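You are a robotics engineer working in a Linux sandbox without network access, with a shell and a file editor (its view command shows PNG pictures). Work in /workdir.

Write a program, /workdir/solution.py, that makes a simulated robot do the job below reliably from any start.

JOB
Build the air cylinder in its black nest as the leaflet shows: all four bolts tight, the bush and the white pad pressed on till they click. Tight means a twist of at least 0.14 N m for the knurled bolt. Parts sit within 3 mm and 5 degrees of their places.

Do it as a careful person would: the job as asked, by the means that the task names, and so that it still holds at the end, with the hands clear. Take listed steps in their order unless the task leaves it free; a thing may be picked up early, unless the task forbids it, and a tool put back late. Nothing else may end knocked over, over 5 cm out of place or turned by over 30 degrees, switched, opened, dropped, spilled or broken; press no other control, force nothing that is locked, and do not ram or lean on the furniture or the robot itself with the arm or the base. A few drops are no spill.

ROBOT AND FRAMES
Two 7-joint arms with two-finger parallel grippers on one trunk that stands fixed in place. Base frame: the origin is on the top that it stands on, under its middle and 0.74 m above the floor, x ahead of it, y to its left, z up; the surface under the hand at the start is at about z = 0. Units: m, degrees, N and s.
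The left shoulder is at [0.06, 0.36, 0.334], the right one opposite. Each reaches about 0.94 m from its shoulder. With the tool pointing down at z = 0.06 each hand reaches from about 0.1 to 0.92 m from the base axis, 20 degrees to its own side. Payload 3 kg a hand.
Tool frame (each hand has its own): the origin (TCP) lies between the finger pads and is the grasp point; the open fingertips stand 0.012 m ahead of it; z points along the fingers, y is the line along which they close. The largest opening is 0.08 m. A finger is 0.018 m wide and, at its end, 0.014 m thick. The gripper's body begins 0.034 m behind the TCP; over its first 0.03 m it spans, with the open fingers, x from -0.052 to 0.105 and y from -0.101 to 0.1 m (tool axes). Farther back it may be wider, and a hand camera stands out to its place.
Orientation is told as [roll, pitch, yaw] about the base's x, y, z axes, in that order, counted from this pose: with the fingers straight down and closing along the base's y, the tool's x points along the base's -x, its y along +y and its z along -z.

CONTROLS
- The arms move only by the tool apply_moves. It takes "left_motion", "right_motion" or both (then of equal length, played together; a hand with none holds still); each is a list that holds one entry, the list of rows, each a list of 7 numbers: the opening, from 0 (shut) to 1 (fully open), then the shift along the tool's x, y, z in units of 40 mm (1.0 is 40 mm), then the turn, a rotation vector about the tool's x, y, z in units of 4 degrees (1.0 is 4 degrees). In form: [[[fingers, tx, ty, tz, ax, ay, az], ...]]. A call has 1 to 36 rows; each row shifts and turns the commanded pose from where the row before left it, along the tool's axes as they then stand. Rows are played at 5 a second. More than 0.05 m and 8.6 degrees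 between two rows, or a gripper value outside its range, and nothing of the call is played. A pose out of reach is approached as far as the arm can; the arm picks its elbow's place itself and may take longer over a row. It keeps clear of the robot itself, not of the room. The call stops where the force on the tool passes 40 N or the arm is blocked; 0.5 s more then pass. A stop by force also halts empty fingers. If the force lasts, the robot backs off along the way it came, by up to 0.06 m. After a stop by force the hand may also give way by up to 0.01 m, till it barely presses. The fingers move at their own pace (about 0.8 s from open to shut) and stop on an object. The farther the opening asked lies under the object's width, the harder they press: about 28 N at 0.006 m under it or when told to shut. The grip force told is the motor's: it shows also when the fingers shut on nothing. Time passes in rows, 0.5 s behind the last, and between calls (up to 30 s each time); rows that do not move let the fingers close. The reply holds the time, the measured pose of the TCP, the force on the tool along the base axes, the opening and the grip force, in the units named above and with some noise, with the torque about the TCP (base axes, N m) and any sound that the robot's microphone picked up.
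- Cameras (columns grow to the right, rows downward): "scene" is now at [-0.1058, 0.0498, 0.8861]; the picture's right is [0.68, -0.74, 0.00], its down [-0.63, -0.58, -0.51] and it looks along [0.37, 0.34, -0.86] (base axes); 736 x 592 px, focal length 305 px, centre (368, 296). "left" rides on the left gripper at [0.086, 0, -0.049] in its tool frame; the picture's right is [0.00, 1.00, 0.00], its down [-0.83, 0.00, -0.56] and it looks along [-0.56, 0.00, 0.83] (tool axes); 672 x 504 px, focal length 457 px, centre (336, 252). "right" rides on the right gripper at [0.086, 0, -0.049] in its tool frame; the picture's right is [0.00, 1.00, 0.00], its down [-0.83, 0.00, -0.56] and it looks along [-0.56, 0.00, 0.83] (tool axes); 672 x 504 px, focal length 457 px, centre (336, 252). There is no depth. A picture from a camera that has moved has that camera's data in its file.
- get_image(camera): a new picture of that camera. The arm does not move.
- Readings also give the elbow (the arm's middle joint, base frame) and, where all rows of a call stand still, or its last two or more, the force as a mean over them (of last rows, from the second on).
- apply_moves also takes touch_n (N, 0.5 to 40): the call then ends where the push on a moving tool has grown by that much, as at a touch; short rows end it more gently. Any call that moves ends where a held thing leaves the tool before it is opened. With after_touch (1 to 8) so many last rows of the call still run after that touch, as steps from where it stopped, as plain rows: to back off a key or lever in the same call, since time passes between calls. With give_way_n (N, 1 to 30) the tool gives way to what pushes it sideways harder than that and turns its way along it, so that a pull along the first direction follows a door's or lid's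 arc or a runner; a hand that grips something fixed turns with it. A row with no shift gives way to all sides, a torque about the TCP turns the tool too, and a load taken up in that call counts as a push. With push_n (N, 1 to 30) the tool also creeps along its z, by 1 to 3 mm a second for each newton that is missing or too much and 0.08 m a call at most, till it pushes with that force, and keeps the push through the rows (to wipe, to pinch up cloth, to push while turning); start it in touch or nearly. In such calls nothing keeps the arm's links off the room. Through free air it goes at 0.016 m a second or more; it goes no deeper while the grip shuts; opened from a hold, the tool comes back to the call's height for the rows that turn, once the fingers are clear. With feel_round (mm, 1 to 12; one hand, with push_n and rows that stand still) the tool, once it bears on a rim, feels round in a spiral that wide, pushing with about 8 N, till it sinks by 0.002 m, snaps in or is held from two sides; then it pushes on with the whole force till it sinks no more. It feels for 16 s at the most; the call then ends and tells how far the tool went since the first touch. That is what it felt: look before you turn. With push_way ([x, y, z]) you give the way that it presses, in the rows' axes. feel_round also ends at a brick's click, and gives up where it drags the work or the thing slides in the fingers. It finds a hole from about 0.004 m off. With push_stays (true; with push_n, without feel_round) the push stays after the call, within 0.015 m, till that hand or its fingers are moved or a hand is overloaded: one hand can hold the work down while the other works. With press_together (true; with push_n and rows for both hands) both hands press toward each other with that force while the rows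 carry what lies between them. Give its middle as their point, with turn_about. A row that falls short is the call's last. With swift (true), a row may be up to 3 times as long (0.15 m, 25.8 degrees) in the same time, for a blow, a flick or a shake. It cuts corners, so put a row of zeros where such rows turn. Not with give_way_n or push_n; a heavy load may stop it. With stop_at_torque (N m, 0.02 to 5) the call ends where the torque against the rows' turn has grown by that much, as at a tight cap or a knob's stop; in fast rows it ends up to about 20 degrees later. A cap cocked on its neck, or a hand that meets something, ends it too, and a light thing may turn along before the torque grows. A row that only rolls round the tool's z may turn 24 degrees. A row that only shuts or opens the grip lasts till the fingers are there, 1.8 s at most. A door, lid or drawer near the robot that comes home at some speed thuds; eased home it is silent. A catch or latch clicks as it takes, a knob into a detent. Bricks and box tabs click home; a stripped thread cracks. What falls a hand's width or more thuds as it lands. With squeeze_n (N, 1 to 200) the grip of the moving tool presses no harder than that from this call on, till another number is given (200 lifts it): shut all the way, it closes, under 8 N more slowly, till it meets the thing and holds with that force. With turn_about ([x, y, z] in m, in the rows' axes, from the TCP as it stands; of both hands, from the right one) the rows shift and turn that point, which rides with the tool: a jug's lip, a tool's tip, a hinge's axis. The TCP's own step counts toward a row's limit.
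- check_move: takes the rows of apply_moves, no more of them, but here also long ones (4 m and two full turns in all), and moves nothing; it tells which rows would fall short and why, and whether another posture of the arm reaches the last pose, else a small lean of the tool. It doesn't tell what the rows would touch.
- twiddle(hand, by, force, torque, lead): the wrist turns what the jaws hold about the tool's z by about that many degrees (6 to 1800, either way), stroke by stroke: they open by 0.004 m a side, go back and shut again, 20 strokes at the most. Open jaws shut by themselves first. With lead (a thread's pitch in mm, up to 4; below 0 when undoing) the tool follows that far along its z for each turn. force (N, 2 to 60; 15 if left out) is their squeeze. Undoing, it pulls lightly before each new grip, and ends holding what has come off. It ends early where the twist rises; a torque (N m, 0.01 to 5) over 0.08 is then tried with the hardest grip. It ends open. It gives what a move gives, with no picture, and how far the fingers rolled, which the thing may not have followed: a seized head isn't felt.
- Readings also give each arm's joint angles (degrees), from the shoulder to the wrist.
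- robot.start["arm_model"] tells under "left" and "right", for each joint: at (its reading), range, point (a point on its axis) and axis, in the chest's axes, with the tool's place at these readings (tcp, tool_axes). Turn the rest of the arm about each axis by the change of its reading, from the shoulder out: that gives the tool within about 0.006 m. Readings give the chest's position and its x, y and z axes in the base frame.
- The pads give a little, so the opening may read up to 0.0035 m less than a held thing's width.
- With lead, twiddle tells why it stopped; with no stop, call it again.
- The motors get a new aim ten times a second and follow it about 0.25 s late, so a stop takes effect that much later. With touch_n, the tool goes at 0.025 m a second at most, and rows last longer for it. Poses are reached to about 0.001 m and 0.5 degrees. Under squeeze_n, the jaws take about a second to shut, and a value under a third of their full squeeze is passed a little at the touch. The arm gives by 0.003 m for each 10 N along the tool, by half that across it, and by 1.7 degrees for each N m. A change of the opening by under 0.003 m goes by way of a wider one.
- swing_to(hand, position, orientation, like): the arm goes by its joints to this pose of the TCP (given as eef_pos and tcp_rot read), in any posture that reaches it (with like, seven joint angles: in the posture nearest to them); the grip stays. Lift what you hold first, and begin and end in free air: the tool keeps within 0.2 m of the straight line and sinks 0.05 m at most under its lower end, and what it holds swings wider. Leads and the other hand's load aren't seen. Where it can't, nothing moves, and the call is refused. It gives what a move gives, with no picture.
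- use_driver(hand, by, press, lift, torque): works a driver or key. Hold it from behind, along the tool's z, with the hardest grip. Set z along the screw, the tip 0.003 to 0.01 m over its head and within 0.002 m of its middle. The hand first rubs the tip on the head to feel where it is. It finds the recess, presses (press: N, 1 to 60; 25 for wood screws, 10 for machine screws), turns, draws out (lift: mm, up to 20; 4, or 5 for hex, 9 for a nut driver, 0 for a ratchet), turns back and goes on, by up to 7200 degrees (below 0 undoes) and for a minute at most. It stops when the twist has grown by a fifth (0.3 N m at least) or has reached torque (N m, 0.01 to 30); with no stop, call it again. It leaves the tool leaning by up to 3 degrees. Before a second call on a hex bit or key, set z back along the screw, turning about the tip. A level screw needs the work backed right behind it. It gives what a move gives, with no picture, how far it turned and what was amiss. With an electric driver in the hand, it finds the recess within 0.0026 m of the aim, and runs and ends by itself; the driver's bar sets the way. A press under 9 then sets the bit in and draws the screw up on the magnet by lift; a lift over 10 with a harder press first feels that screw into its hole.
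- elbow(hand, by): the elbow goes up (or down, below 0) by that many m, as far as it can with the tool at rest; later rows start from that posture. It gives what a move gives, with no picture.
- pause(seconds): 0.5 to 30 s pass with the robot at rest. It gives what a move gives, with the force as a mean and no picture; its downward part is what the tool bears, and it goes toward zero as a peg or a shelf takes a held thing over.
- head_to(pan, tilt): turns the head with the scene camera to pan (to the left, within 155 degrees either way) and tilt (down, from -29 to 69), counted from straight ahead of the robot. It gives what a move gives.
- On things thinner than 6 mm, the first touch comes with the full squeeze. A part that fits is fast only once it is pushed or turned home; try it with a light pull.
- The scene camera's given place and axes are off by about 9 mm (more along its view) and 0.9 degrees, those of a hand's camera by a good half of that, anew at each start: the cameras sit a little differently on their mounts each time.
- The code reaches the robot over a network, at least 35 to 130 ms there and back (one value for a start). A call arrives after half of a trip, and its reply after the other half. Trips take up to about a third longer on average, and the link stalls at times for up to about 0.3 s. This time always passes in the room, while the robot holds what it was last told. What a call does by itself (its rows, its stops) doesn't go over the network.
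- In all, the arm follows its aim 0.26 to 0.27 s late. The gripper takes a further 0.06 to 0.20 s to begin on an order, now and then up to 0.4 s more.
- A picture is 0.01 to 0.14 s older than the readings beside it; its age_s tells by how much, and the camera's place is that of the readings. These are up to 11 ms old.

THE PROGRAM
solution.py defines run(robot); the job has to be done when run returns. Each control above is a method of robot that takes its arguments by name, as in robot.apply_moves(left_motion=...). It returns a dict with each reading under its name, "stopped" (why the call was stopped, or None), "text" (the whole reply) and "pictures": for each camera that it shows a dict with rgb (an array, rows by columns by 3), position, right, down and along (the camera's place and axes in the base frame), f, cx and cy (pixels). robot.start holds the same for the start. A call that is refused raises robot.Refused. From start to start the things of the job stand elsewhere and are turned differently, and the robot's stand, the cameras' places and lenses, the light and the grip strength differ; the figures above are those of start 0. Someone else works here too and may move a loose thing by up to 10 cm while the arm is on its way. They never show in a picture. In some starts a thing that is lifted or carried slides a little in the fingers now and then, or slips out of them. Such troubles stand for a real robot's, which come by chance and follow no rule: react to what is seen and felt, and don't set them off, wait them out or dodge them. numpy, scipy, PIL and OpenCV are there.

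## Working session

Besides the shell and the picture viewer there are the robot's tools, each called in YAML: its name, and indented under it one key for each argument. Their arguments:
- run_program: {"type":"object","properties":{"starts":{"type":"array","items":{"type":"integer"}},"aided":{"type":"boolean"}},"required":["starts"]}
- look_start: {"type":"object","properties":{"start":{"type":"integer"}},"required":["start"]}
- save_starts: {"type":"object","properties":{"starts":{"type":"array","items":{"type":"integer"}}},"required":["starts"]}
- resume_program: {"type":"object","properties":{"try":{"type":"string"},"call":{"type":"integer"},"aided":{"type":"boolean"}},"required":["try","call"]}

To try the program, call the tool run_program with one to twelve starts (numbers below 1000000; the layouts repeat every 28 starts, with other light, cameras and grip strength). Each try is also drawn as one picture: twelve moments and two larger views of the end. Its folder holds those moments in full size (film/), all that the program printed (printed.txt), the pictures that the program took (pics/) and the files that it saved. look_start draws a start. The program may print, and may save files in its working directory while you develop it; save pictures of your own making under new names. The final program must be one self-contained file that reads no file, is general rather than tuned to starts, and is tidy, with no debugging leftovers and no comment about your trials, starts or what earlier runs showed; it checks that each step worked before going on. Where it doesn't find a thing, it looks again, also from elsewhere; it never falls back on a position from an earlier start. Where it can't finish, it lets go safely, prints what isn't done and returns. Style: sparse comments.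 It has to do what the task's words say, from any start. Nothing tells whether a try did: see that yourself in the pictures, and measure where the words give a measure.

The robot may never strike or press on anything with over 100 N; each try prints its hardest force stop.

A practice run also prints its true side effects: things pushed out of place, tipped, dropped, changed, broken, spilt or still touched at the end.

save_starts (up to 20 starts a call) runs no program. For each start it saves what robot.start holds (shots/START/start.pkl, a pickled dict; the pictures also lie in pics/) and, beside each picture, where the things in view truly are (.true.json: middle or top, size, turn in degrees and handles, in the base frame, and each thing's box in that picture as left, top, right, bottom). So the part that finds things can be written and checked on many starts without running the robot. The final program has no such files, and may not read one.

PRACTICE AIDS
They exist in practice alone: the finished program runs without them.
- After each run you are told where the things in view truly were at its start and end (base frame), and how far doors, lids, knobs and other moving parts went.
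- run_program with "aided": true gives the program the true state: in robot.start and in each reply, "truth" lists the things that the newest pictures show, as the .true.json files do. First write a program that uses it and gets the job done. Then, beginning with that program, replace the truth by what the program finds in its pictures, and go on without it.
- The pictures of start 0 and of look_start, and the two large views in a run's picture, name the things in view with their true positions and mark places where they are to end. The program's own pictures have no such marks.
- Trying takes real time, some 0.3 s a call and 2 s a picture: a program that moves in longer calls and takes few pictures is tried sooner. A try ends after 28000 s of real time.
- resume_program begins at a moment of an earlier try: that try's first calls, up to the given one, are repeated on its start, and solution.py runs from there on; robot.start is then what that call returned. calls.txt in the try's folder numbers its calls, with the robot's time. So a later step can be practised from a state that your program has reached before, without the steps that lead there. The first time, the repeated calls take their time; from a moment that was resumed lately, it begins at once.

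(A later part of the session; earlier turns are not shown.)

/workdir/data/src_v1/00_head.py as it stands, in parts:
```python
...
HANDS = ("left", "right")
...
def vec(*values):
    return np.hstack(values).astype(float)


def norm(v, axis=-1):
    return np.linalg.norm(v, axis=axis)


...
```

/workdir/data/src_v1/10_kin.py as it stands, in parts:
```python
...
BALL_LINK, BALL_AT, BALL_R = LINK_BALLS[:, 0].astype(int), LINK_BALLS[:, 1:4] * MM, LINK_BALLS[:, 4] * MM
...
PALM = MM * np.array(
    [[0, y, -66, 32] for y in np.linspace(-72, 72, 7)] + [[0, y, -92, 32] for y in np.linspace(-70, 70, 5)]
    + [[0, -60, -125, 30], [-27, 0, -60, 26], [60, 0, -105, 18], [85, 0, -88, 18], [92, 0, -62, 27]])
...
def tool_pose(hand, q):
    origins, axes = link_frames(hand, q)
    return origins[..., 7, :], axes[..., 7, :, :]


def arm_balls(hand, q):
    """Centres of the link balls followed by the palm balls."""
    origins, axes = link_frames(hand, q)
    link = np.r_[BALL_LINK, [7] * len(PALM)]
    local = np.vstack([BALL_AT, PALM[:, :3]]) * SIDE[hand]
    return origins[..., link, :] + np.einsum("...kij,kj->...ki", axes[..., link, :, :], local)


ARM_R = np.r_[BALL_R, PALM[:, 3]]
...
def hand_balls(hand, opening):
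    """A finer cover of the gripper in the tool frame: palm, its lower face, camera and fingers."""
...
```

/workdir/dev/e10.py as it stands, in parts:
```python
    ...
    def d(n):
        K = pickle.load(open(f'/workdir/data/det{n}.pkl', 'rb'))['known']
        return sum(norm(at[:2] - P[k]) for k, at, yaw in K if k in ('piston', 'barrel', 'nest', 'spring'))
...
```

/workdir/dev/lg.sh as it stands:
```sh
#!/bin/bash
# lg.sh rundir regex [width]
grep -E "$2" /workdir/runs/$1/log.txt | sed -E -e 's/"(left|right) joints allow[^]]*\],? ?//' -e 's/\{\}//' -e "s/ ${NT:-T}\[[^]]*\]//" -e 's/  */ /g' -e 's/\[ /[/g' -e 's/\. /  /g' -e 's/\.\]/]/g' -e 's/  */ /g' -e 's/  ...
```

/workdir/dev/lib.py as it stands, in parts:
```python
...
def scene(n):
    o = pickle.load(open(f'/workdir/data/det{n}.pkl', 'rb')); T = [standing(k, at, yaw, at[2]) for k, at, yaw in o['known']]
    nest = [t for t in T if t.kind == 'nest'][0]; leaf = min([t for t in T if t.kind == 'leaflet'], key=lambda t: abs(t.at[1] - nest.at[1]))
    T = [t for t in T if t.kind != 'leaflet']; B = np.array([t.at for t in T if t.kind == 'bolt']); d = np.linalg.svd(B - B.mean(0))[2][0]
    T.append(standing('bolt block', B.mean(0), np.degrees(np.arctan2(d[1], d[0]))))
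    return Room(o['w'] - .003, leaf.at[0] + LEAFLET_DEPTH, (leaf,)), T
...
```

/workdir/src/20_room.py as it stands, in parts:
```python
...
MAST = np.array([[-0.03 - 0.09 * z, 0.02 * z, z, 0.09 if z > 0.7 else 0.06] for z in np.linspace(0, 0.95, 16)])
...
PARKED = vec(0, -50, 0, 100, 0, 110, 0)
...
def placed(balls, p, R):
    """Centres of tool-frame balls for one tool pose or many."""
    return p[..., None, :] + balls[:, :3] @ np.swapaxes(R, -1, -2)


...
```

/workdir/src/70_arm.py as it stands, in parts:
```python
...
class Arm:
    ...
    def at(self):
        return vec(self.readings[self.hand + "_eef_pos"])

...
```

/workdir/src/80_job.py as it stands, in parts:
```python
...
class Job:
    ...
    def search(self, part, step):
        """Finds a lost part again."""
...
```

```bash
cd /workdir && for s in 148 153 156 152 147; do echo == $s; Q=1 dev/lg.sh 024_start$s "." 330 | grep -m1 -B6 "stopped on its way"; done
```

```text
== 148
 369 552s apply l o80 d[-0.6 -6.1 4.6] -> [175.1 355.4 134.7] [62.9 40.6 75.6] F[0.4 -0.3 0.1] w80.0 q[-23 5 21 162 1 83 48] 
 err [2.3 3.6 6.2] [-3.2 -0.6 -5.1]
370 swing_to REFUSED it found no way there; nothing moved [58 16 -59 162 19 82 47]
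371 swing_to REFUSED it found no way there; nothing moved [17 10 -19 162 10 83 47]
 372 553s apply l o80 d[5.7 -7.2 15.8] -> [175.1 355.4 134.7] [62.9 40.6 75.6] F[-0.6 0 -0.2] w80.0 q[-23 5 21 162 1 83 48] 
 err [15.2 14.4 13.2] [-2.6 -4.6 -7.8]
!! TROUBLE in take the left arm was stopped on its way
== 153
298 swing_to REFUSED it found no way there; nothing moved [93 71 -76 169 60 90 -72]
 299 412s apply l o80 d[0 0 0] -> [177.7 428.4 89.4] [-15.6 41.9 -14.5] F[-1 0.5 0.4] w79.8 q[92 66 -78 168 56 86 -73] 
 err [10.1 -5.3 1.4] [-3 -0.5 -2.9]
300 swing_to REFUSED it found no way there; nothing moved [94 77 -74 170 63 93 -72]
 301 413s apply l o80 d[6.3 6.2 6.4] -> [177.7 428.4 89.4] [-15.6 41.9 -14.5] F[0.8 -0.1 -0.2] w79.8 q[92 66 -78 168 56 86 -73] 
 err [19 -11.5 2.6] [-5.9 -0.6 -5.8]
!! TROUBLE in take the left arm was stopped on its way
== 156
 err [10.1 -4.3 2] [-1.4 -0.9 -1.8]
284 swing_to REFUSED it found no way there; nothing moved [78 79 -60 171 77 86 -71]
285 swing_to REFUSED it found no way there; nothing moved [77 69 -64 170 70 79 -70]
286 swing_to REFUSED it found no way there; nothing moved [76 64 -66 169 67 76 -70]
 287 398s apply l o80 d[1.8 -0.1 1.8] -> [159.1 454.4 46.9] [-9.4 39.5 0.4] F[-0.6 -0.6 -0.3] w79.7 q[76 59 -68 169 64 72 -69] 
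 err [11.8 -4 2.1] [-1.5 -1.3 -2.2]
!! TROUBLE in take the left arm was stopped on its way
== 152
 145 216s swing r dq 2 -> [222.9 386.5 75.4] [1.2 -20.1 160.2] F[-0.8 -0.4 0] w80.1 q[45 71 48 65 -29 59 -77] 
146 swing_to REFUSED it found no way there; nothing moved [46 77 52 64 -32 57 -80]
 147 217s swing r dq 2 -> [200.4 391.8 57.7] [0.6 -22 162.6] F[0.8 0.8 0.7] w80.1 q[47 73 48 65 -29 57 -79] 
148 swing_to REFUSED it found no way there; nothing moved [46 77 52 64 -32 57 -80]
 149 218s apply r o80 d[-13.9 2.8 25.4] -> [189.9 393.4 48.1] [0.2 -22.8 163.8] F[0.1 0.3 -1.9] w80.1 q[46 75 50 64 -31 57 -80] 
 err [12.3 -1.6 9.2] [-0.5 -1.1 -1.1]
!! TROUBLE in take the right arm was stopped on its way
== 147
 843 1695s apply l o80 d[9.8 -10.1 4.3] -> [150.3 461 75.9] [2.8 43.7 14.9] F[-0.2 0.3 -0.1] w80.2 q[82 66 -73 170 59 80 -59] 
 err [0.2 0.4 -0.7] [0.4 -0.1 0.4]
844 swing_to REFUSED it found no way there; nothing moved [86 63 -72 169 52 83 -67]
845 swing_to REFUSED it found no way there; nothing moved [84 64 -72 170 56 81 -63]
 846 1696s apply l o80 d[8.1 -10.1 3.7] -> [150.4 461.2 75.9] [2.8 43.7 15] F[-0.1 -0.5 -0.3] w80.2 q[82 66 -73 170 59 80 -59] 
 err [6.5 12.2 -3.7] [5.2 -3.7 6.1]
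!! TROUBLE in take the left arm was stopped on its way
```

```bash
cd /workdir && grep -c "stop_at_torque" runs/024_*/log.txt; grep -h "stop_at_torque" runs/024_*/log.txt | grep -c stopped;  grep "stop_at_torque" runs/024_*/log.txt | grep stopped | cut -c1-420 | head -5; cat dev/e8.py | head -40; grep -n "def stroke" -A22 data/src_v1/70_arm.py
```

```text
runs/024_start140/log.txt:0
runs/024_start145/log.txt:0
runs/024_start147/log.txt:122
runs/024_start148/log.txt:116
runs/024_start149/log.txt:0
runs/024_start152/log.txt:116
runs/024_start153/log.txt:116
runs/024_start156/log.txt:0
runs/024_start158/log.txt:0
runs/024_start160/log.txt:122
runs/024_start162/log.txt:0
runs/024_start166/log.txt:116
0
def _stroke(arm, bolt, sweep, speed, shut, first, **k):
    up = UP @ arm.aim_axes; n = int(np.ceil(2 * sweep / speed)); o, c = .0227 / .08, shut / .08
    fwd = vec(-0.6 * MM * up / .04, -2 * sweep * up / 4) / n
    rows = [vec(o, fwd * 0)] + [vec(o, -fwd * (.5 if first else 1))] * n + [vec(o, fwd * 0), vec(c, fwd * 0)] + [vec(c, fwd)] * n
    about = (vec(bolt.at[:2], arm.aim[2]) - arm.aim) @ arm.aim_axes
    return arm.call('apply_moves', **{arm.hand + '_motion': [np.array(rows).tolist()]}, turn_about=about.tolist(), **({'swift': True} if speed > 8.6 else {}), **k)
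def _tighten(s, step, final):
    bolt = s.built[step.name]; rooms = {h: s.room(h, *s.built.values()) for h in HANDS}
    z = bolt.at[2]; bolt.at[2] = .018
    st = turning_stance(rooms, replace(s.work_site(bolt), rises=(.035,)), np.degrees(np.arctan2(step.offset[1], step.offset[0]))); bolt.at[2] = z
    arm = s.arms[st.hand]; LOG('>> tighten', step.name, st.sweep, st.posture.round()); s.swing(st.hand, st.posture)
    before = bolt.at.copy(); s.locate(bolt, s.look(st.hand), 1.5 * MM); at = st.at + bolt.at - before
    arm.grip(.0237); arm.go(at, st.axes, touch_n=5)
    speed, shut = [(17, .0145), (25, .0145), (25, .0135), (17, .0)][step.corner]
    for k in range(50 * (not final)):
        r = _stroke(arm, bolt, st.sweep, speed, shut, k == 0, stop_at_torque=0.12)
        if k % 6 == 0 or r['stopped']:
            v = s.look(st.hand); bolt.at[2] = fit(bolt, [v], twists([3 * MM * UP, *0.5 * MM * np.eye(3)[:2]]), s.others(bolt))[0].at[2]
        if r['stopped']:
            if bolt.at[2] < .0188: break
            arm.grip(.0237); arm.go(at, st.axes); _stroke(arm, bolt, st.sweep, 8.5, shut, True)
    for k in range(4 * final):
        up = UP @ arm.aim_axes; about = ((vec(bolt.at[:2], arm.aim[2]) - arm.aim) @ arm.aim_axes).tolist()
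        arm.play([vec(0, 0, 0, 7.5 * up / 4)] * 4, turn_about=about); arm.grip(0)
        r = arm.play([vec(0, 0, 0, -2 * up / 4)] * 30, turn_about=about, stop_at_torque=.2)
        LOG('   Tz', [arm.call('pause', seconds=.5)[arm.hand + '_ft_torque'][2] for _ in range(4)])
        fit(bolt, [s.look(st.hand)], level(MM), s.others(bolt))
        if r['stopped']: break
        arm.grip(.0237); arm.aim, arm.aim_axes = arm.at, arm.axes; arm.go(at, st.axes)
    LOG('   head', [(t['centre'], t['yaw'], t['tilt']) for t in _last['truth'] if 'head' in t['name']])
    arm.grip(.0237); bolt.at[2] = .018
    arm.rise_to(at[2] + st.rise); arm.grip(.08)
def _do(s, step):
    if step is not STEPS[11]: return
    s.built[step.name] = s.place_of(step, 24); s.loose = [t for t in s.loose if t.kind != 'bolt']
    for final in (0, 1, 1):
        for b in STEPS[8:12]: _tighten(s, b, final)
Job.do = _do
```

```bash
cd /workdir && ls runs/024_start160; sed -n '560,570p' runs/024_start160/calls.txt | cut -c1-200; dev/lg.sh 024_start160 "run_down|====|fit locate.*bolt \[3(5|0)" 160 | sed -n '/step 11/,$p' | head -24
```

```text
calls.txt
film
film.png
log.txt
pics
printed.txt
rec.pkl
solution.py
state0.pkl
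state1.pkl
state10.pkl
state11.pkl
state12.pkl
state13.pkl
state2.pkl
state3.pkl
state4.pkl
state5.pkl
state6.pkl
state7.pkl
state8.pkl
state9.pkl
560 764.1 s apply_moves
561 774.1 s apply_moves
562 783.3 s apply_moves
563 792.8 s apply_moves
564 802.2 s apply_moves
565 811.6 s apply_moves
566 821.1 s apply_moves
567 824.7 s apply_moves
568 828.0 s apply_moves
569 829.2 s apply_moves
570 834.9 s apply_moves
==== step 11 bolt after call 520 real 1506 cpu 87
fit locate [552] bolt [308 486.2 24] yaw 0.0 moved [-0.5 -0.4 0] c 0.50 TRUE [308 486 85] z[0.024, 0.146] yaw 112.0 tilt 0
>> run_down bolt 1 
fit locate [556] bolt [350.8 486.2 24] yaw 0.0 moved [-0.6 -0.7 0] c 0.48 TRUE [351 486 85] z[0.024, 0.146] yaw 158.0 tilt 0
>> run_down bolt 2
fit locate [573] bolt [308.2 443.9 24] yaw 0.0 moved [0.7 0.1 0] c 0.47 TRUE [308 444 85] z[0.024, 0.146] yaw 113.0 tilt 0
>> run_down bolt 3
fit locate [614] bolt [351.6 443 24] yaw 0.0 moved [0.6 -0.1 0] c 0.52 TRUE [351 443 85] z[0.024, 0.146] yaw 158.0 tilt 0
>> run_down bolt 4
fit locate [640] bolt [308.9 486.7 24] yaw 0.0 moved [0.9 0.5 0] c 0.50 TRUE [309 487 85] z[0.024, 0.146] yaw 111.0 tilt 0
>> run_down bolt 1
fit locate [670] bolt [351.5 485.9 18.2] yaw 0.0 moved [0.7 -0.3 0] c 0.48 TRUE [352 486 79] z[0.018, 0.14] yaw -141.0 tilt 0
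fit locate [687] bolt [351.6 486.5 18] yaw 0.0 moved [0.1 0.5 0] c 0.50 TRUE [352 486 79] z[0.018, 0.14] yaw 124.0 tilt 0
fit locate [701] bolt [351.6 486.3 18] yaw 0.0 moved [0 -0.1 0] c 0.50 TRUE [352 486 79] z[0.018, 0.14] yaw 118.0 tilt 0
fit locate [715] bolt [351.8 486.2 18] yaw 0.0 moved [0.1 -0.1 0] c 0.50 TRUE [352 486 79] z[0.018, 0.14] yaw 113.0 tilt 0
fit locate [729] bolt [351.5 486.4 18] yaw 0.0 moved [-0.3 0.2 0] c 0.49 TRUE [352 486 79] z[0.018, 0.14] yaw 110.0 tilt 0
fit locate [743] bolt [351.6 486.3 18] yaw 0.0 moved [0.1 -0.1 0] c 0.50 TRUE [352 486 79] z[0.018, 0.14] yaw 107.0 tilt 0
fit locate [757] bolt [351.3 486.3 18] yaw 0.0 moved [-0.2 -0 0] c 0.49 TRUE [352 486 79] z[0.018, 0.14] yaw 105.0 tilt 0
==== step 12 wiper ring after call 768 real 4057 cpu 107
==== step 13 pad after call 811 real 4145 cpu 110
```

```bash
cd /workdir && cat > dev/selfc.py <<'E'
exec(open('/workdir/dev/lib.py').read()); import re
OKQ,STUCK,REF=[],[],[]
for f in sorted(glob.glob('/workdir/runs/0[2-9]*/log.txt')):
    L=open(f).read().split('\n'); cur={'left':PARKED,'right':PARKED}; h='left'
    for i,l in enumerate(L):
        m=re.match(r'\s+(\d+) \d+s (\w+) ([lr]) .* w([\d.]+) q\[([^\]]*)\](.*)',l)
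        if m:
            h='left' if m[3]=='l' else 'right'; q=np.array(m[5].split(),float); cur[h]=q; o=cur[HANDS[h=='left']]
            e=re.match(r'\s+err \[([^\]]*)\]',L[i+1]) if i+1<len(L) else None
            if m[2]=='apply' and e and norm(np.array(e[1].split(),float))>4 and 'force' not in m[6] and 'push_n' not in l: STUCK.append((f[-20:-8],m[1],h,q,o,float(m[4]),l))
            else: OKQ.append((f[-20:-8],m[1],h,q,o,float(m[4]),l))
        m=re.match(r'(\d+) swing_to REFUSED (.*)\[([^\]]*)\]',l)
        if m: REF.append((f[-20:-8],m[1],h,np.array(m[3].split(),float),cur[HANDS[h=='left']],80,l))
link=np.r_[BALL_LINK,[7]*len(PALM)]
def gaps(h,q,o):
    b=arm_balls(h,q); i,j=np.nonzero((link[:,None]<=2)&(link>=5)|(link[:,None]==5)&(link==7))
    g=norm(b[i]-b[j])-ARM_R[i]-ARM_R[j]; k=g.argmin()
    c=arm_balls(HANDS[h=='left'],o); G=norm(b[:,None]-c)-ARM_R[:,None]-ARM_R; a=np.unravel_index(G.argmin(),G.shape)
    return (round(g[k]*1000),f'own {i[k]}(L{link[i[k]]})-{j[k]}(L{link[j[k]]})') if g[k]<G.min() else (round(G.min()*1000),f'other {a[1]}(L{link[a[1]]})-{a[0]}(L{link[a[0]]})')
if __name__=='__main__':
  for name,S in (('STUCK',STUCK),('OK',OKQ),('REF',REF)):
    print(name,len(S)); seen=set(); R=[]
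    for r,n,h,q,o,w,l in S:
        key=tuple((q/8).round())
        if key in seen: continue
        seen.add(key); R.append((*gaps(h,q,o),r,n,h[0],q.astype(int),(tool_pose(h,q)[0]*1000).round()))
    for x in sorted(R,key=lambda x:x[0])[:22 if name!='REF' else 0]: print(*x)
    if name=='REF': print(sorted(x[0] for x in R))
E
python dev/selfc.py; grep -m2 -A1 "^  299 " runs/024_start153/log.txt | cut -c1-700
```

```text
STUCK 233
5 other 8(L2)-33(L6) 024_start149 667 r [ 46  20  39 130 -43  20  42] [ 84. 224. 169.]
9 other 8(L2)-33(L6) 024_start149 529 r [ 47  21  38 130 -43  20  42] [ 82. 221. 159.]
12 other 8(L2)-33(L6) 024_start149 483 r [ 47  22  38 130 -44  20  43] [ 80. 219. 152.]
26 own 28(L5)-46(L7) 020_start121 322 r [ 50  40  31 122 -77  18  68] [ 88. 215.  37.]
26 own 4(L1)-50(L7) 024_start147 846 l [ 82  66 -73 170  59  80 -59] [149. 461.  76.]
27 own 4(L1)-50(L7) 024_start147 946 l [ 82  66 -73 170  59  80 -60] [149. 461.  76.]
28 other 8(L2)-32(L6) 024_start149 476 r [ 55  30  27 126 -58  15  54] [ 91. 225.  93.]
29 own 28(L5)-46(L7) 024_start148 133 r [62 56 17 73 69 46 64] [189. 444. 153.]
29 own 28(L5)-46(L7) 024_start148 139 r [54 43 14 85 68 54 64] [272. 378. 215.]
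30 own 28(L5)-46(L7) 024_start148 207 r [52 44 17 84 69 55 62] [265. 384. 224.]
30 own 28(L5)-46(L7) 024_start148 276 r [52 44 17 85 70 55 62] [261. 381. 217.]
33 own 28(L5)-46(L7) 024_start148 138 r [53 50 16 83 69 52 58] [268. 378. 150.]
34 own 28(L5)-46(L7) 024_start148 206 r [52 51 16 82 71 53 57] [280. 379. 150.]
34 own 28(L5)-45(L7) 024_start156 283 l [ 76  60 -68 169  64  72 -69] [160. 457.  47.]
34 own 28(L5)-45(L7) 024_start156 287 l [ 76  59 -68 169  64  72 -69] [161. 453.  46.]
35 own 28(L5)-45(L7) 024_start153 290 l [ 92  66 -78 168  56  86 -73] [179. 428.  89.]
36 own 28(L5)-45(L7) 024_start152 149 r [ 46  75  50  64 -31  57 -80] [199. 393.  50.]
37 other 8(L2)-26(L5) 024_start147 398 r [ 64  69  16  47 -12  42  -9] [323. 468. 133.]
38 own 28(L5)-45(L7) 024_start153 95 r [ 83  42 -15 102 -24  32 -88] [329. 262.  71.]
40 own 28(L5)-45(L7) 020_start118 635 r [ 65  48  10  53  -4  75 -40] [313. 383. 297.]
41 own 28(L5)-46(L7) 020_start113 245 r [  64   68   14   50  -16   39 -178] [337. 462. 125.]
41 own 28(L5)-48(L7) 020_start121 183 r [67 38  0 96  0 46 44] [326. 267. 118.]
OK 7850
5 other 8(L2)-33(L6) 024_start149 668 r [ 46  20  39 130 -43  20  42] [ 84. 224. 169.]
9 own 28(L5)-46(L7) 020_start121 608 r [ 70  34  -7  99   5  48 106] [355. 239. 142.]
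9 other 8(L2)-33(L6) 024_start149 530 r [ 47  21  38 130 -43  20  42] [ 82. 221. 159.]
10 own 28(L5)-46(L7) 020_start118 651 r [ 74  67 -13  40  12  74 100] [352. 387. 147.]
11 own 28(L5)-46(L7) 020_start121 577 r [ 84  32 -17 103  12  46  95] [300. 251. 150.]
12 other 8(L2)-33(L6) 024_start149 484 r [ 47  22  38 130 -44  20  43] [ 80. 219. 152.]
13 own 28(L5)-46(L7) 020_start121 555 r [ 81  42 -19  87  16  54  92] [349. 287. 145.]
16 own 28(L5)-46(L7) 020_start121 583 r [ 67  30   1 104  -2  46  84] [307. 242. 152.]
18 own 5(L1)-50(L7) 024_start147 892 l [ 73  72 -91 170  50  87 -53] [144. 503. 137.]
18 other 8(L2)-27(L5) 024_start149 215 r [ 66  31   8 100   0  67  -6] [224. 215. 152.]
19 own 28(L5)-46(L7) 020_start118 648 r [ 74  67 -12  41  12  73  80] [345. 388. 139.]
19 own 28(L5)-46(L7) 020_start121 580 r [ 75  31  -8 104   5  46  79] [307. 240. 144.]
19 other 9(L2)-27(L5) 024_start160 371 r [  60   58   26   60   -1   56 -108] [218. 434. 178.]
20 own 7(L1)-50(L7) 024_start147 829 l [  29   58 -131  168   33   84  -25] [  2. 563. 226.]
20 own 5(L1)-50(L7) 024_start147 893 l [ 83  75 -85 169  59  91 -55] [179. 469. 111.]
20 other 5(L1)-45(L7) 024_start166 276 r [ 52  70  40  62 -70  16  33] [237. 499. 169.]
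21 own 7(L1)-26(L5) 020_start118 157 l [  23    0  -50  164 -116  -19  -45] [344. 353. 125.]
21 own 28(L5)-46(L7) 020_start118 725 r [73 59 -3 54  3 67 76] [311. 386. 145.]
21 own 7(L1)-50(L7) 024_start147 828 l [  40   50 -135  167   33   85  -19] [ 53. 568. 220.]
21 own 7(L1)-50(L7) 024_start147 830 l [  17   65 -128  170   33   83  -32] [-51. 536. 229.]
21 own 5(L1)-50(L7) 024_start147 958 l [ 67  67 -74 166  54  86 -46] [137. 472.  84.]
21 own 5(L1)-50(L7) 024_start147 959 l [ 54  58 -76 167  49  78 -33] [117. 489.  85.]
REF 227
[24, 25, 25, 27, 29, 30, 31, 32, 33, 34, 34, 34, 34, 34, 34, 34, 35, 35, 35, 39, 41, 41, 43, 48]
  299 412s apply l  o80 d[0. 0. 0.] r[0. 0. 0.] -> [177.7 428.4  89.4] [-15.6  41.9 -14.5] F[-1.   0.5  0.4] T[1. 1. 3.] w79.8 q[ 92  66 -78 168  56  86 -73]  
    err [10.1 -5.3  1.4] [-3.  -0.5 -2.9]
```

```bash
cd /workdir && cat > /tmp/a.py <<'E'
__name__='x'
exec(open('/workdir/dev/selfc.py').read())
def det(h,q,o,w):
    b=arm_balls(h,q); p,R=tool_pose(h,q); hb=hand_balls(h,round(w)/1000); B=np.vstack([np.c_[b,ARM_R],np.c_[placed(hb,p,R),hb[:,3]]]); lk=np.r_[link,[8]*len(hb)]
    out=[]
    for nm,C,lc in (('own',np.c_[b,ARM_R],link),('oth',np.c_[arm_balls(HANDS[h=='left'],o),ARM_R],link),('mast',MAST,np.zeros(16,int))):
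        G=norm(B[:,None,:3]-C[:,:3])-B[:,3,None]-C[:,3]
        for a in range(3):
            for c in range(5,9):
                m=(lk[:,None]==c)&(lc==a)
                if m.any(): out.append((round(G[m].min()*1000),f'{nm}{a}-{c}'))
    return sorted(out)[:4]
seen=set()
for r,n,h,q,o,w,l in STUCK:
    key=tuple((q/4).round())
    if key in seen or 'touch_n' in l or not r.startswith('024'): continue
    seen.add(key); print(r[-3:],n,h[0],q.astype(int),(tool_pose(h,q)[0]*1000).round(),w,det(h,q,o,w))
E
python /tmp/a.py; Q=1 dev/lg.sh 024_start148 "." 330 | grep -m1 -B16 "stopped on its way" | head -11;  Q=1 dev/lg.sh 024_start152 "." 330 | grep -m1 -B14 "stopped on its way" | head -8
```

```text
145 164 r [  64   43    2   96   -2   42 -112] [337. 255.  65.] 66.0 [(85, 'oth2-5'), (128, 'oth1-5'), (163, 'oth2-6'), (166, 'oth0-5')]
145 260 r [  68   42   -1   96    1   43 -166] [323. 262.  75.] 0.0 [(66, 'oth2-5'), (110, 'oth0-8'), (116, 'oth1-5'), (117, 'oth0-7')]
145 420 r [68 37 -1 96  1 46 44] [326. 271. 130.] 45.7 [(59, 'oth2-5'), (119, 'oth1-5'), (136, 'oth1-7'), (136, 'oth1-8')]
147 359 r [ 64  62  13  49  -4  47 -20] [334. 462. 201.] 65.9 [(58, 'oth2-5'), (70, 'oth1-5'), (114, 'oth1-7'), (114, 'oth1-8')]
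147 396 r [ 63  66  16  51 -12  41  -8] [328. 463. 144.] 31.0 [(41, 'oth2-5'), (62, 'oth1-5'), (110, 'oth1-7'), (110, 'oth1-8')]
147 398 r [ 64  69  16  47 -12  42  -9] [323. 468. 133.] 13.2 [(37, 'oth2-5'), (58, 'oth1-5'), (109, 'oth1-7'), (109, 'oth1-8')]
147 482 r [ 57  56  32  47 -23  64 -11] [308. 443. 307.] 25.1 [(88, 'oth1-8'), (90, 'oth1-7'), (99, 'oth2-5'), (107, 'oth2-8')]
147 608 l [-19 -21  -2 162   2  63   4] [311. 448. 187.] 22.6 [(94, 'own2-5'), (129, 'own1-7'), (129, 'own1-8'), (129, 'own2-7')]
147 846 l [ 82  66 -73 170  59  80 -59] [149. 461.  76.] 80.2 [(24, 'own1-8'), (26, 'own0-8'), (26, 'own1-7'), (48, 'own0-7')]
148 136 r [62 56 17 73 69 46 64] [189. 444. 153.] 16.9 [(17, 'oth1-8'), (32, 'oth1-7'), (35, 'oth0-8'), (48, 'oth0-7')]
148 139 r [54 43 14 85 68 54 64] [272. 378. 215.] 16.9 [(118, 'oth2-8'), (119, 'oth1-8'), (130, 'oth1-7'), (131, 'oth2-7')]
148 204 r [60 57 19 72 69 47 63] [196. 446. 157.] 17.0 [(24, 'oth1-8'), (39, 'oth1-7'), (42, 'oth0-8'), (55, 'oth0-7')]
148 207 r [52 44 17 84 69 55 62] [265. 384. 224.] 17.0 [(112, 'oth2-8'), (116, 'oth1-8'), (125, 'oth1-7'), (126, 'oth2-7')]
148 273 r [60 57 19 73 70 46 62] [196. 443. 149.] 17.1 [(24, 'oth1-8'), (38, 'oth0-8'), (38, 'oth1-7'), (49, 'oth0-7')]
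148 276 r [52 44 17 85 70 55 62] [261. 381. 217.] 17.1 [(111, 'oth2-8'), (112, 'oth1-8'), (122, 'oth1-7'), (124, 'oth2-7')]
148 317 r [ 62  31   3 108  -2  41 -31] [330. 216. 120.] 45.5 [(89, 'oth2-5'), (154, 'oth0-8'), (154, 'oth1-8'), (157, 'oth2-7')]
148 369 l [-23   5  21 162   1  83  48] [174. 354. 133.] 80.0 [(30, 'own1-8'), (42, 'own0-8'), (70, 'own1-7'), (83, 'own2-8')]
148 495 r [ 68  43   1  73 -11  93 -19] [327. 218. 194.] 66.0 [(68, 'oth2-5'), (98, 'oth1-5'), (118, 'oth2-7'), (118, 'oth2-8')]
148 530 r [ 63  24   2 106  -2  50  44] [333. 218. 199.] 31.1 [(101, 'oth2-5'), (142, 'oth2-7'), (142, 'oth2-8'), (165, 'oth1-8')]
148 562 r [60 23  4 93 -2 64  5] [360. 238. 292.] 25.1 [(145, 'oth2-8'), (150, 'oth2-7'), (158, 'oth2-5'), (173, 'oth1-7')]
148 593 r [ 64  12   2 108  -1  60  44] [310. 195. 298.] 25.3 [(124, 'oth2-7'), (124, 'oth2-8'), (146, 'mast0-5'), (151, 'oth2-5')]
148 624 r [ 57  15   6 104  -2  61 -34] [349. 194. 298.] 24.8 [(146, 'oth2-8'), (153, 'oth2-7'), (171, 'oth2-5'), (179, 'mast0-5')]
148 654 r [ 66  19   2  98  -1  64 -22] [305. 237. 297.] 25.3 [(89, 'oth2-8'), (93, 'oth2-7'), (131, 'oth2-5'), (134, 'oth1-8')]
148 927 r [ 66  30   0  98  -8  61 -33] [337. 215. 178.] 28.9 [(81, 'oth2-5'), (137, 'oth2-7'), (137, 'oth2-8'), (143, 'oth1-5')]
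148 929 r [ 66  29   0 101  -8  60 -34] [331. 202. 169.] 0.1 [(80, 'oth2-5'), (139, 'oth2-7'), (139, 'oth2-8'), (146, 'oth1-5')]
149 142 r [ 66  42   1  95   0  42 -23] [328. 272.  84.] 65.9 [(69, 'oth2-5'), (113, 'oth0-8'), (121, 'oth1-5'), (122, 'oth0-7')]
149 253 r [  60   43    7   84    1   64 -148] [328. 265. 127.] 45.6 [(89, 'oth2-5'), (129, 'oth1-5'), (141, 'oth1-8'), (144, 'oth0-8')]
149 348 r [  55   54   12   51    8  103 -145] [333. 263. 225.] 17.4 [(172, 'oth1-8'), (174, 'oth2-8'), (182, 'oth2-7'), (186, 'oth1-7')]
149 479 r [ 55  30  27 126 -58  15  54] [ 91. 225.  93.] 70.1 [(24, 'mast0-5'), (28, 'oth2-6'), (38, 'oth1-8'), (39, 'oth0-8')]
149 483 r [ 47  22  38 130 -44  20  43] [ 80. 219. 152.] 8.0 [(0, 'mast0-5'), (12, 'oth2-6'), (39, 'oth2-7'), (39, 'oth2-8')]
149 525 r [ 56  29  26 126 -57  15  54] [ 94. 228.  99.] 69.9 [(24, 'mast0-5'), (24, 'oth2-6'), (36, 'oth1-8'), (41, 'oth0-8')]
149 529 r [ 47  21  38 130 -43  20  42] [ 82. 221. 159.] 7.8 [(0, 'mast0-5'), (9, 'oth2-6'), (32, 'oth2-7'), (32, 'oth2-8')]
149 571 r [ 55  30  27 126 -59  15  55] [ 90. 225.  93.] 69.5 [(25, 'mast0-5'), (29, 'oth2-6'), (39, 'oth1-8'), (40, 'oth0-8')]
149 575 r [ 46  21  38 130 -44  20  43] [ 92. 221. 159.] 8.3 [(7, 'mast0-5'), (11, 'oth2-6'), (32, 'oth2-7'), (32, 'oth2-8')]
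149 663 r [ 55  29  27 127 -58  15  54] [ 90. 220.  95.] 69.9 [(22, 'mast0-5'), (30, 'oth2-6'), (42, 'oth1-8'), (44, 'oth0-8')]
152 125 l [  22   -1   -3  168    9   24 -170] [335. 265.  76.] 66.0 [(80, 'own2-5'), (135, 'own1-6'), (138, 'own2-6'), (145, 'own1-5')]
152 149 r [ 46  75  50  64 -31  57 -80] [199. 393.  50.] 80.1 [(34, 'oth0-8'), (36, 'oth2-5'), (48, 'oth0-7'), (50, 'oth1-5')]
152 235 r [67 44  0 83 -2 65 -7] [330. 262. 118.] 44.9 [(66, 'oth2-5'), (108, 'oth1-5'), (123, 'oth0-8'), (124, 'oth1-7')]
152 269 r [ 67  24   0 106   1  38  -1] [325. 267. 221.] 17.6 [(81, 'oth2-5'), (105, 'oth2-7'), (105, 'oth2-8'), (129, 'oth1-8')]
152 405 r [ 68  57   3  48 -12 103 -19] [336. 267. 196.] 66.0 [(72, 'oth2-5'), (86, 'oth1-5'), (123, 'oth2-7'), (123, 'oth2-8')]
152 442 r [65 34  2 89 -2 63 -7] [331. 262. 195.] 31.2 [(82, 'oth2-5'), (121, 'oth2-7'), (121, 'oth2-8'), (129, 'oth1-8')]
152 474 r [66 31  0 80  0 69 43] [349. 288. 295.] 25.0 [(123, 'oth2-7'), (123, 'oth2-8'), (139, 'oth2-5'), (160, 'oth1-7')]
152 506 r [66 20  2 96 -1 63  8] [310. 249. 303.] 25.0 [(93, 'oth2-8'), (100, 'oth2-7'), (125, 'oth1-8'), (126, 'oth1-7')]
152 535 r [ 61  23   4  93  -2  63 -25] [351. 246. 294.] 25.4 [(132, 'oth2-8'), (133, 'oth2-7'), (149, 'oth2-5'), (166, 'oth1-8')]
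152 568 r [ 65  28   5  86  -3  66 -34] [310. 287. 287.] 25.2 [(88, 'oth2-8'), (91, 'oth2-7'), (111, 'oth2-5'), (120, 'oth1-8')]
152 843 r [ 64  31   3  97  -2  52 -22] [328. 259. 184.] 29.1 [(76, 'oth2-5'), (118, 'oth2-7'), (118, 'oth2-8'), (127, 'oth1-8')]
153 95 r [ 83  42 -15 102 -24  32 -88] [329. 262.  71.] 66.0 [(71, 'oth2-6'), (83, 'oth2-5'), (109, 'oth1-6'), (116, 'oth1-5')]
153 263 r [ 67  22  -1 111   2  29  -2] [336. 261. 225.] 17.4 [(89, 'oth2-5'), (113, 'oth2-7'), (113, 'oth2-8'), (140, 'oth1-8')]
153 290 l [ 92  66 -78 168  56  86 -73] [179. 428.  89.] 79.8 [(35, 'own0-8'), (38, 'own1-8'), (42, 'own1-7'), (66, 'own1-6')]
153 466 r [ 66  38   3  81  -6  72 -20] [324. 270. 199.] 65.8 [(71, 'oth2-5'), (110, 'oth2-7'), (110, 'oth2-8'), (112, 'oth1-5')]
153 501 r [69 38 -3 81  2 73 -2] [328. 264. 198.] 31.0 [(87, 'oth2-5'), (124, 'oth1-5'), (125, 'oth2-7'), (125, 'oth2-8')]
153 566 r [63 20  5 97 -2 64 47] [310. 240. 294.] 25.3 [(99, 'oth2-7'), (99, 'oth2-8'), (131, 'oth2-5'), (142, 'oth1-8')]
153 629 r [ 62  27   8  87  -4  66 -19] [313. 282. 293.] 25.3 [(93, 'oth2-7'), (93, 'oth2-8'), (114, 'oth1-8'), (120, 'oth1-7')]
156 219 r [ 44  35  22 114  -2  12 -28] [331. 261. 121.] 45.1 [(109, 'oth2-5'), (135, 'oth1-8'), (137, 'oth0-8'), (145, 'oth1-7')]
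156 255 r [63 29  4 93 -2 57  8] [335. 269. 232.] 17.2 [(98, 'oth2-5'), (124, 'oth2-7'), (124, 'oth2-8'), (138, 'oth1-8')]
156 283 l [ 76  60 -68 169  64  72 -69] [160. 457.  47.] 79.7 [(24, 'own0-8'), (35, 'own1-8'), (39, 'own1-7'), (42, 'own0-7')]
158 254 r [66 46  3 82 -2 52 46] [327. 315. 116.] 45.3 [(54, 'oth2-5'), (96, 'oth1-5'), (115, 'oth1-7'), (115, 'oth1-8')]
160 237 l [ -19  -31   -3  163    0   60 -172] [332. 465. 231.] 17.5 [(91, 'own2-5'), (161, 'own1-5'), (163, 'own1-6'), (166, 'own2-6')]
160 386 r [ 65  67  12  49  -3  42 -21] [327. 464. 138.] 30.7 [(42, 'oth2-5'), (62, 'oth1-5'), (113, 'oth1-7'), (113, 'oth1-8')]
160 388 r [ 66  69  11  45  -3  44 -21] [328. 468. 138.] 12.6 [(41, 'oth2-5'), (60, 'oth1-5'), (113, 'oth1-7'), (113, 'oth1-8')]
160 434 l [-24 -32   1 154  -1  70  -8] [348. 487. 291.] 25.0 [(111, 'own2-5'), (156, 'own1-7'), (156, 'own1-8'), (158, 'own2-7')]
160 475 r [ 57  56  31  49 -21  62 -11] [304. 444. 292.] 24.6 [(85, 'oth1-7'), (85, 'oth1-8'), (90, 'oth2-5'), (104, 'oth2-8')]
160 602 l [-24 -21   4 162   4  63   1] [312. 446. 187.] 22.6 [(94, 'own2-5'), (126, 'own2-7'), (126, 'own2-8'), (132, 'own1-7')]
166 142 r [ 60  34   5 113   0  28 -27] [323. 212.  76.] 66.1 [(104, 'oth2-5'), (141, 'oth0-8'), (151, 'oth0-7'), (151, 'oth1-8')]
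166 888 r [ 66  38  -2  66  -2  96 -10] [354. 235. 295.] 25.0 [(139, 'oth2-8'), (143, 'oth2-7'), (164, 'oth2-5'), (166, 'oth1-8')]
166 919 r [ 64  12   2 108  -1  60  -1] [310. 195. 298.] 25.0 [(105, 'oth2-7'), (105, 'oth2-8'), (146, 'mast0-5'), (150, 'oth2-5')]
166 1006 r [ 67  19   0  99   1  62 -23] [310. 236. 292.] 25.3 [(94, 'oth2-8'), (97, 'oth2-7'), (131, 'oth2-5'), (139, 'oth1-8')]
166 1298 r [ 66  36   2  86 -10  81 -19] [325. 205. 185.] 0.0 [(70, 'oth2-5'), (119, 'oth1-5'), (120, 'oth2-7'), (120, 'oth2-8')]
>> take stance magnet ring left rise 70 [325.5 476.3 15.2] [0 -18 112.5] q[97 68 -77 166 82 53 52] cost 3.0 held [0.9 0 10.9]
 361 546s swing l dq 2 -> [281.6 304.9 178.1] [10.5 34.8 -3.1] F[-0.2 0.7 -0.5] w80.0 q[29 -17 -13 161 -6 72 15] 
 362 548s swing l dq 2 -> [211.1 393.2 168.2] [47.4 45.3 39.7] F[1.1 0.2 0.6] w80.0 q[33 -7 -30 161 -15 87 33] 
 363 549s swing l dq 0 -> [179.2 361.2 140.9] [60.4 43.1 68.9] F[-0.2 -0.4 0.2] w80.0 q[46 4 -46 162 2 84 40] 
364 swing_to REFUSED it found no way there; nothing moved [58 16 -59 162 19 82 47]
365 swing_to REFUSED it found no way there; nothing moved [52 10 -52 162 11 83 44]
366 swing_to REFUSED it found no way there; nothing moved [49 7 -49 162 6 84 42]
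 367 552s apply l o80 d[0.8 -7 5.7] -> [175.2 355.3 134.7] [62.9 40.5 75.7] F[0.1 0.1 -0.5] w80.0 q[-23 5 21 162 1 83 48] 
 err [0.1 -0.4 0] [0.1 0 0.1]
368 swing_to REFUSED it found no way there; nothing moved [52 10 -52 162 11 83 44]
 369 552s apply l o80 d[-0.6 -6.1 4.6] -> [175.1 355.4 134.7] [62.9 40.6 75.6] F[0.4 -0.3 0.1] w80.0 q[-23 5 21 162 1 83 48] 
 137 207s swing r dq 1 -> [522.9 -72.5 590] [-14.4 1.1 64.3] F[-0.4 0.5 -0.3] w80.1 q[16 -4 20 87 -12 91 -29] 
 138 209s swing r dq 1 -> [536.1 22 517.4] [-11.3 4.2 81.1] F[-0.2 -0.2 0] w80.1 q[20 8 25 83 -15 86 -36] 
 139 210s swing r dq 0 -> [522.4 114.8 436.8] [-7.2 5.1 98.3] F[0.8 0.2 0] w80.1 q[26 20 28 80 -18 81 -44] 
 140 211s swing r dq 2 -> [485.2 200.3 353.3] [-3 2.5 114.5] F[1.3 0.1 0.4] w80.1 q[31 30 31 77 -20 76 -52] 
 141 212s swing r dq 1 -> [426 273.9 270.5] [0.1 -2.3 129.5] F[-0.7 0.1 0.3] w80.1 q[34 42 38 74 -23 71 -58] 
 142 214s swing r dq 1 -> [352.2 332.1 189.5] [2 -8.8 142.9] F[-0.7 -0.2 0.6] w80.1 q[38 54 41 71 -26 66 -66] 
 143 215s swing r dq 1 -> [267.4 373.2 112.3] [2.2 -16 154.7] F[0.4 -0.1 0.1] w80.1 q[43 66 47 66 -29 62 -73] 
144 swing_to REFUSED it found no way there; nothing moved [46 77 52 64 -32 57 -80]
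```

View /workdir/runs/024_start156/film.png

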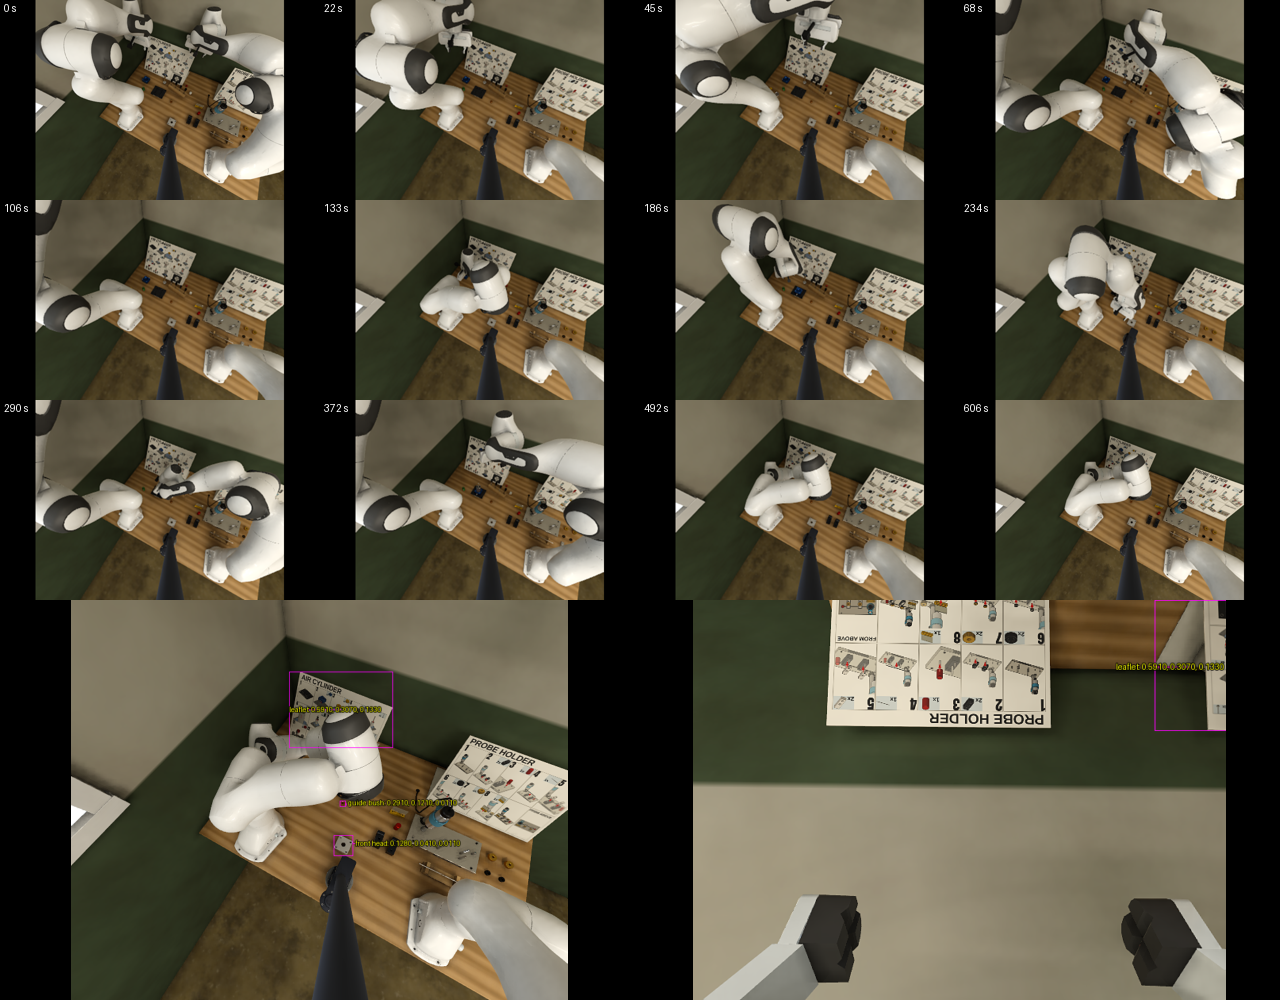

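```bash
cd /workdir && cat > /tmp/a.py <<'E'
__name__='x'
exec(open('/workdir/dev/selfc.py').read().replace("0[2-9]*","0*"))
np.set_printoptions(precision=0)
def info(r,n,h,q,o,w,l):
    p,R=tool_pose(h,q); m=re.search(r'-> \[([^\]]*)\]',l); p=np.array(m[1].split(),float)/1000 if m else p
    c=vec(.06,.36,0); F=[(p+R@vec(0,s*(w/2000+.01),0)-c)*1000 for s in(1,-1)]; F.sort(key=lambda f:norm(f-(0,0,57)))
    return round(norm((p-c)*1000-(0,0,57))),r[-3:],n,h[0],'w',round(w),'tcp',(p-c)*1000,'z',R[:,2]*100,'fing',F[0],round(norm(F[0][:2])),F[1],round(norm(F[1][:2]))
for nm,S in(('OK',OKQ),('STUCK',STUCK),('REF',REF)):
    print(nm); seen=set(); k=0
    for x in sorted((info(*s) for s in S),key=lambda x:x[0]):
        key=tuple((x[7]/6).round())
        if key in seen or x[0]>175 or k>17: continue
        seen.add(key); k+=1; print(*x)
for n in range(28):
    b,T=scene(n); print(n,[(t.kind[:4],(t.at[:2]*1000-(60,360)).round().tolist(),round(norm(t.at[:2]*1000-(60,360)))) for t in T if norm(t.at[:2]-(.06,.36))<.16],end='; ')
E
python /tmp/a.py | sed -e 's/\.0\b//g' -e 's/\. / /g' -e 's/  */ /g'
```

```text
OK
136 112 176 l w 80 tcp [ -24 -116 122.] z [-40 14 -91.] fing [ 21 -121 101.] 123 [ -69 -112 143.] 132
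137 147 843 l w 80 tcp [ 90 101 76.] z [-68 -13 -72.] fing [102 52 74.] 114 [ 79 150 78.] 169
138 112 182 l w 80 tcp [ -15 -123 118.] z [-40 12 -91.] fing [ 30 -131 97.] 134 [ -59 -115 139.] 129
138 156 281 l w 80 tcp [100 95 47.] z [-63 -16 -76.] fing [105 45 53.] 114 [ 94 144 41.] 172
139 148 367 l w 80 tcp [115 -5 135.] z [-94 -6 -35.] fing [130 -39 101.] 136 [100 29 168.] 105
140 153 288 l w 80 tcp [118 68 89.] z [-70 -9 -71.] fing [114 20 99.] 115 [121 117 79.] 169
142 147 958 l w 80 tcp [ 82 112 85.] z [-67 -34 -66.] fing [111 71 77.] 132 [ 54 152 93.] 161
142 156 278 l w 80 tcp [108 91 49.] z [-62 -16 -76.] fing [112 42 57.] 119 [105 140 41.] 175
143 118 439 r w 80 tcp [ 97 -104 48.] z [ -4 30 -95.] fing [ 47 -111 49.] 121 [146 -98 48.] 176
143 118 442 r w 36 tcp [ 96 -106 47.] z [ -4 32 -95.] fing [ 68 -110 47.] 129 [ 123 -102 47.] 160
143 121 316 r w 80 tcp [ 27 -140 48.] z [ 6 30 -95.] fing [ -21 -129 48.] 131 [ 76 -151 48.] 170
144 118 209 r w 37 tcp [140 37 61.] z [-49 6 -87.] fing [136 9 61.] 136 [143 66 61.] 158
144 147 957 l w 80 tcp [ 94 105 86.] z [-67 -27 -69.] fing [117 61 80.] 132 [ 70 149 91.] 165
144 152 147 r w 80 tcp [140 32 58.] z [-35 10 -93.] fing [126 -16 58.] 127 [155 80 57.] 174
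144 156 199 r w 50 tcp [138 40 62.] z [-39 5 -92.] fing [133 5 62.] 133 [143 74 62.] 161
145 147 947 l w 80 tcp [113 88 81.] z [-63 -13 -77.] fing [124 40 80.] 130 [101 137 82.] 170
145 149 475 r w 70 tcp [ 29 -137 93.] z [ 6 31 -95.] fing [ -15 -128 93.] 129 [ 73 -147 93.] 164
145 149 521 r w 70 tcp [ 28 -137 94.] z [ 8 31 -95.] fing [ -15 -127 94.] 128 [ 72 -148 94.] 164
STUCK
134 152 149 r w 80 tcp [130 33 48.] z [-36 11 -92.] fing [116 -15 48.] 117 [144 81 48.] 165
137 147 846 l w 80 tcp [ 90 101 76.] z [-68 -13 -72.] fing [102 52 74.] 114 [ 79 150 78.] 170
137 156 287 l w 80 tcp [99 94 47.] z [-62 -17 -76.] fing [104 45 53.] 114 [ 94 144 40.] 171
139 148 369 l w 80 tcp [115 -5 135.] z [-94 -6 -35.] fing [130 -39 101.] 135 [100 29 168.] 105
140 153 290 l w 80 tcp [118 68 89.] z [-70 -9 -71.] fing [114 20 99.] 116 [122 117 79.] 169
144 121 322 r w 58 tcp [ 28 -140 43.] z [ 6 29 -96.] fing [ -10 -132 43.] 132 [ 66 -149 43.] 163
145 149 476 r w 70 tcp [ 29 -137 93.] z [ 6 31 -95.] fing [ -15 -128 93.] 129 [ 73 -147 93.] 164
145 149 479 r w 70 tcp [ 28 -138 93.] z [ 6 31 -95.] fing [ -16 -128 93.] 129 [ 72 -147 93.] 164
173 149 483 r w 8 tcp [ 29 -137 158.] z [ 5 29 -96.] fing [ 15 -134 158.] 135 [ 42 -140 158.] 146
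173 149 621 r w 8 tcp [ 29 -137 159.] z [ 7 30 -95.] fing [ 15 -134 159.] 135 [ 42 -140 159.] 146
REF
106 156 318 l w 80 tcp [72 77 57.] z [-77 -22 -60.] fing [79 29 67.] 84 [ 66 126 48.] 142
116 147 839 l w 80 tcp [81 79 84.] z [-78 -10 -61.] fing [82 29 91.] 87 [ 80 129 78.] 151
119 112 177 l w 80 tcp [ 46 -106 84.] z [-31 3 -95.] fing [ 86 -80 72.] 117 [ 5 -133 97.] 133
121 148 371 l w 80 tcp [100 -19 123.] z [-94 -19 -27.] fing [116 -49 87.] 126 [ 83 11 159.] 84
122 147 845 l w 80 tcp [81 89 78.] z [-74 -12 -67.] fing [88 39 80.] 96 [ 75 138 75.] 157
124 153 357 l w 80 tcp [99 66 93.] z [-78 -15 -60.] fing [ 99 17 104.] 101 [ 98 115 82.] 151
125 147 945 l w 80 tcp [82 91 81.] z [-74 -12 -67.] fing [89 41 83.] 98 [ 76 140 79.] 160
125 156 319 l w 80 tcp [91 85 50.] z [-69 -21 -69.] fing [98 36 58.] 104 [ 85 134 42.] 158
126 156 320 l w 80 tcp [89 89 49.] z [-67 -19 -72.] fing [94 40 56.] 102 [ 83 138 41.] 161
127 112 178 l w 80 tcp [ 13 -118 101.] z [-36 6 -93.] fing [ 59 -106 85.] 121 [ -32 -130 118.] 134
127 152 144 r w 80 tcp [121 34 42.] z [-40 10 -91.] fing [108 -15 42.] 109 [134 82 42.] 157
127 156 285 l w 80 tcp [ 72 103 44.] z [-65 -17 -74.] fing [81 54 47.] 98 [ 63 152 41.] 165
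128 148 364 l w 80 tcp [113 -12 116.] z [-90 -24 -36.] fing [ 91 10 155.] 92 [135 -34 77.] 139
128 153 358 l w 80 tcp [103 68 92.] z [-75 -11 -65.] fing [102 19 103.] 103 [105 117 82.] 157
128 156 284 l w 80 tcp [ 48 117 42.] z [-65 -18 -74.] fing [62 69 42.] 93 [ 35 165 42.] 169
129 112 179 l w 80 tcp [ -9 -116 114.] z [-39 10 -92.] fing [ 37 -112 95.] 118 [ -55 -120 133.] 132
130 153 291 l w 80 tcp [97 80 86.] z [-69 -9 -72.] fing [99 30 91.] 103 [ 96 130 81.] 162
131 153 292 l w 80 tcp [108 69 86.] z [-69 -11 -71.] fing [107 20 94.] 109 [108 118 77.] 160
0 [('wipe', [131, -55], 143)]; 1 [('wipe', [49, 145], 153)]; 2 [('rear', [133, -80], 155)]; 3 [('bush', [24, -132], 135)]; 4 [('bush', [106, 64], 123)]; 5 []; 6 [('bush', [95, -104], 141), ('barr', [138, 38], 143)]; 7 [('wipe', [133, 70], 150)]; 8 []; 9 [('fron', [27, -139], 142)]; 10 [('cush', [65, 111], 128)]; 11 [('cush', [107, 39], 113), ('wipe', [105, -95], 141), ('barr', [103, 106], 148)]; 12 [('cush', [108, 16], 109)]; 13 [('magn', [81, 77], 112)]; 14 [('magn', [114, -24], 116)]; 15 [('magn', [145, -4], 145)]; 16 [('magn', [44, 124], 132), ('barr', [135, 40], 141)]; 17 [('cush', [102, 119], 157), ('spri', [130, 1], 130)]; 18 []; 19 [('pist', [109, -104], 150)]; 20 []; 21 []; 22 [('barr', [131, 90], 159)]; 23 [('magn', [143, -71], 159)]; 24 [('barr', [31, 110], 114)]; 25 []; 26 []; 27 []; 
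```

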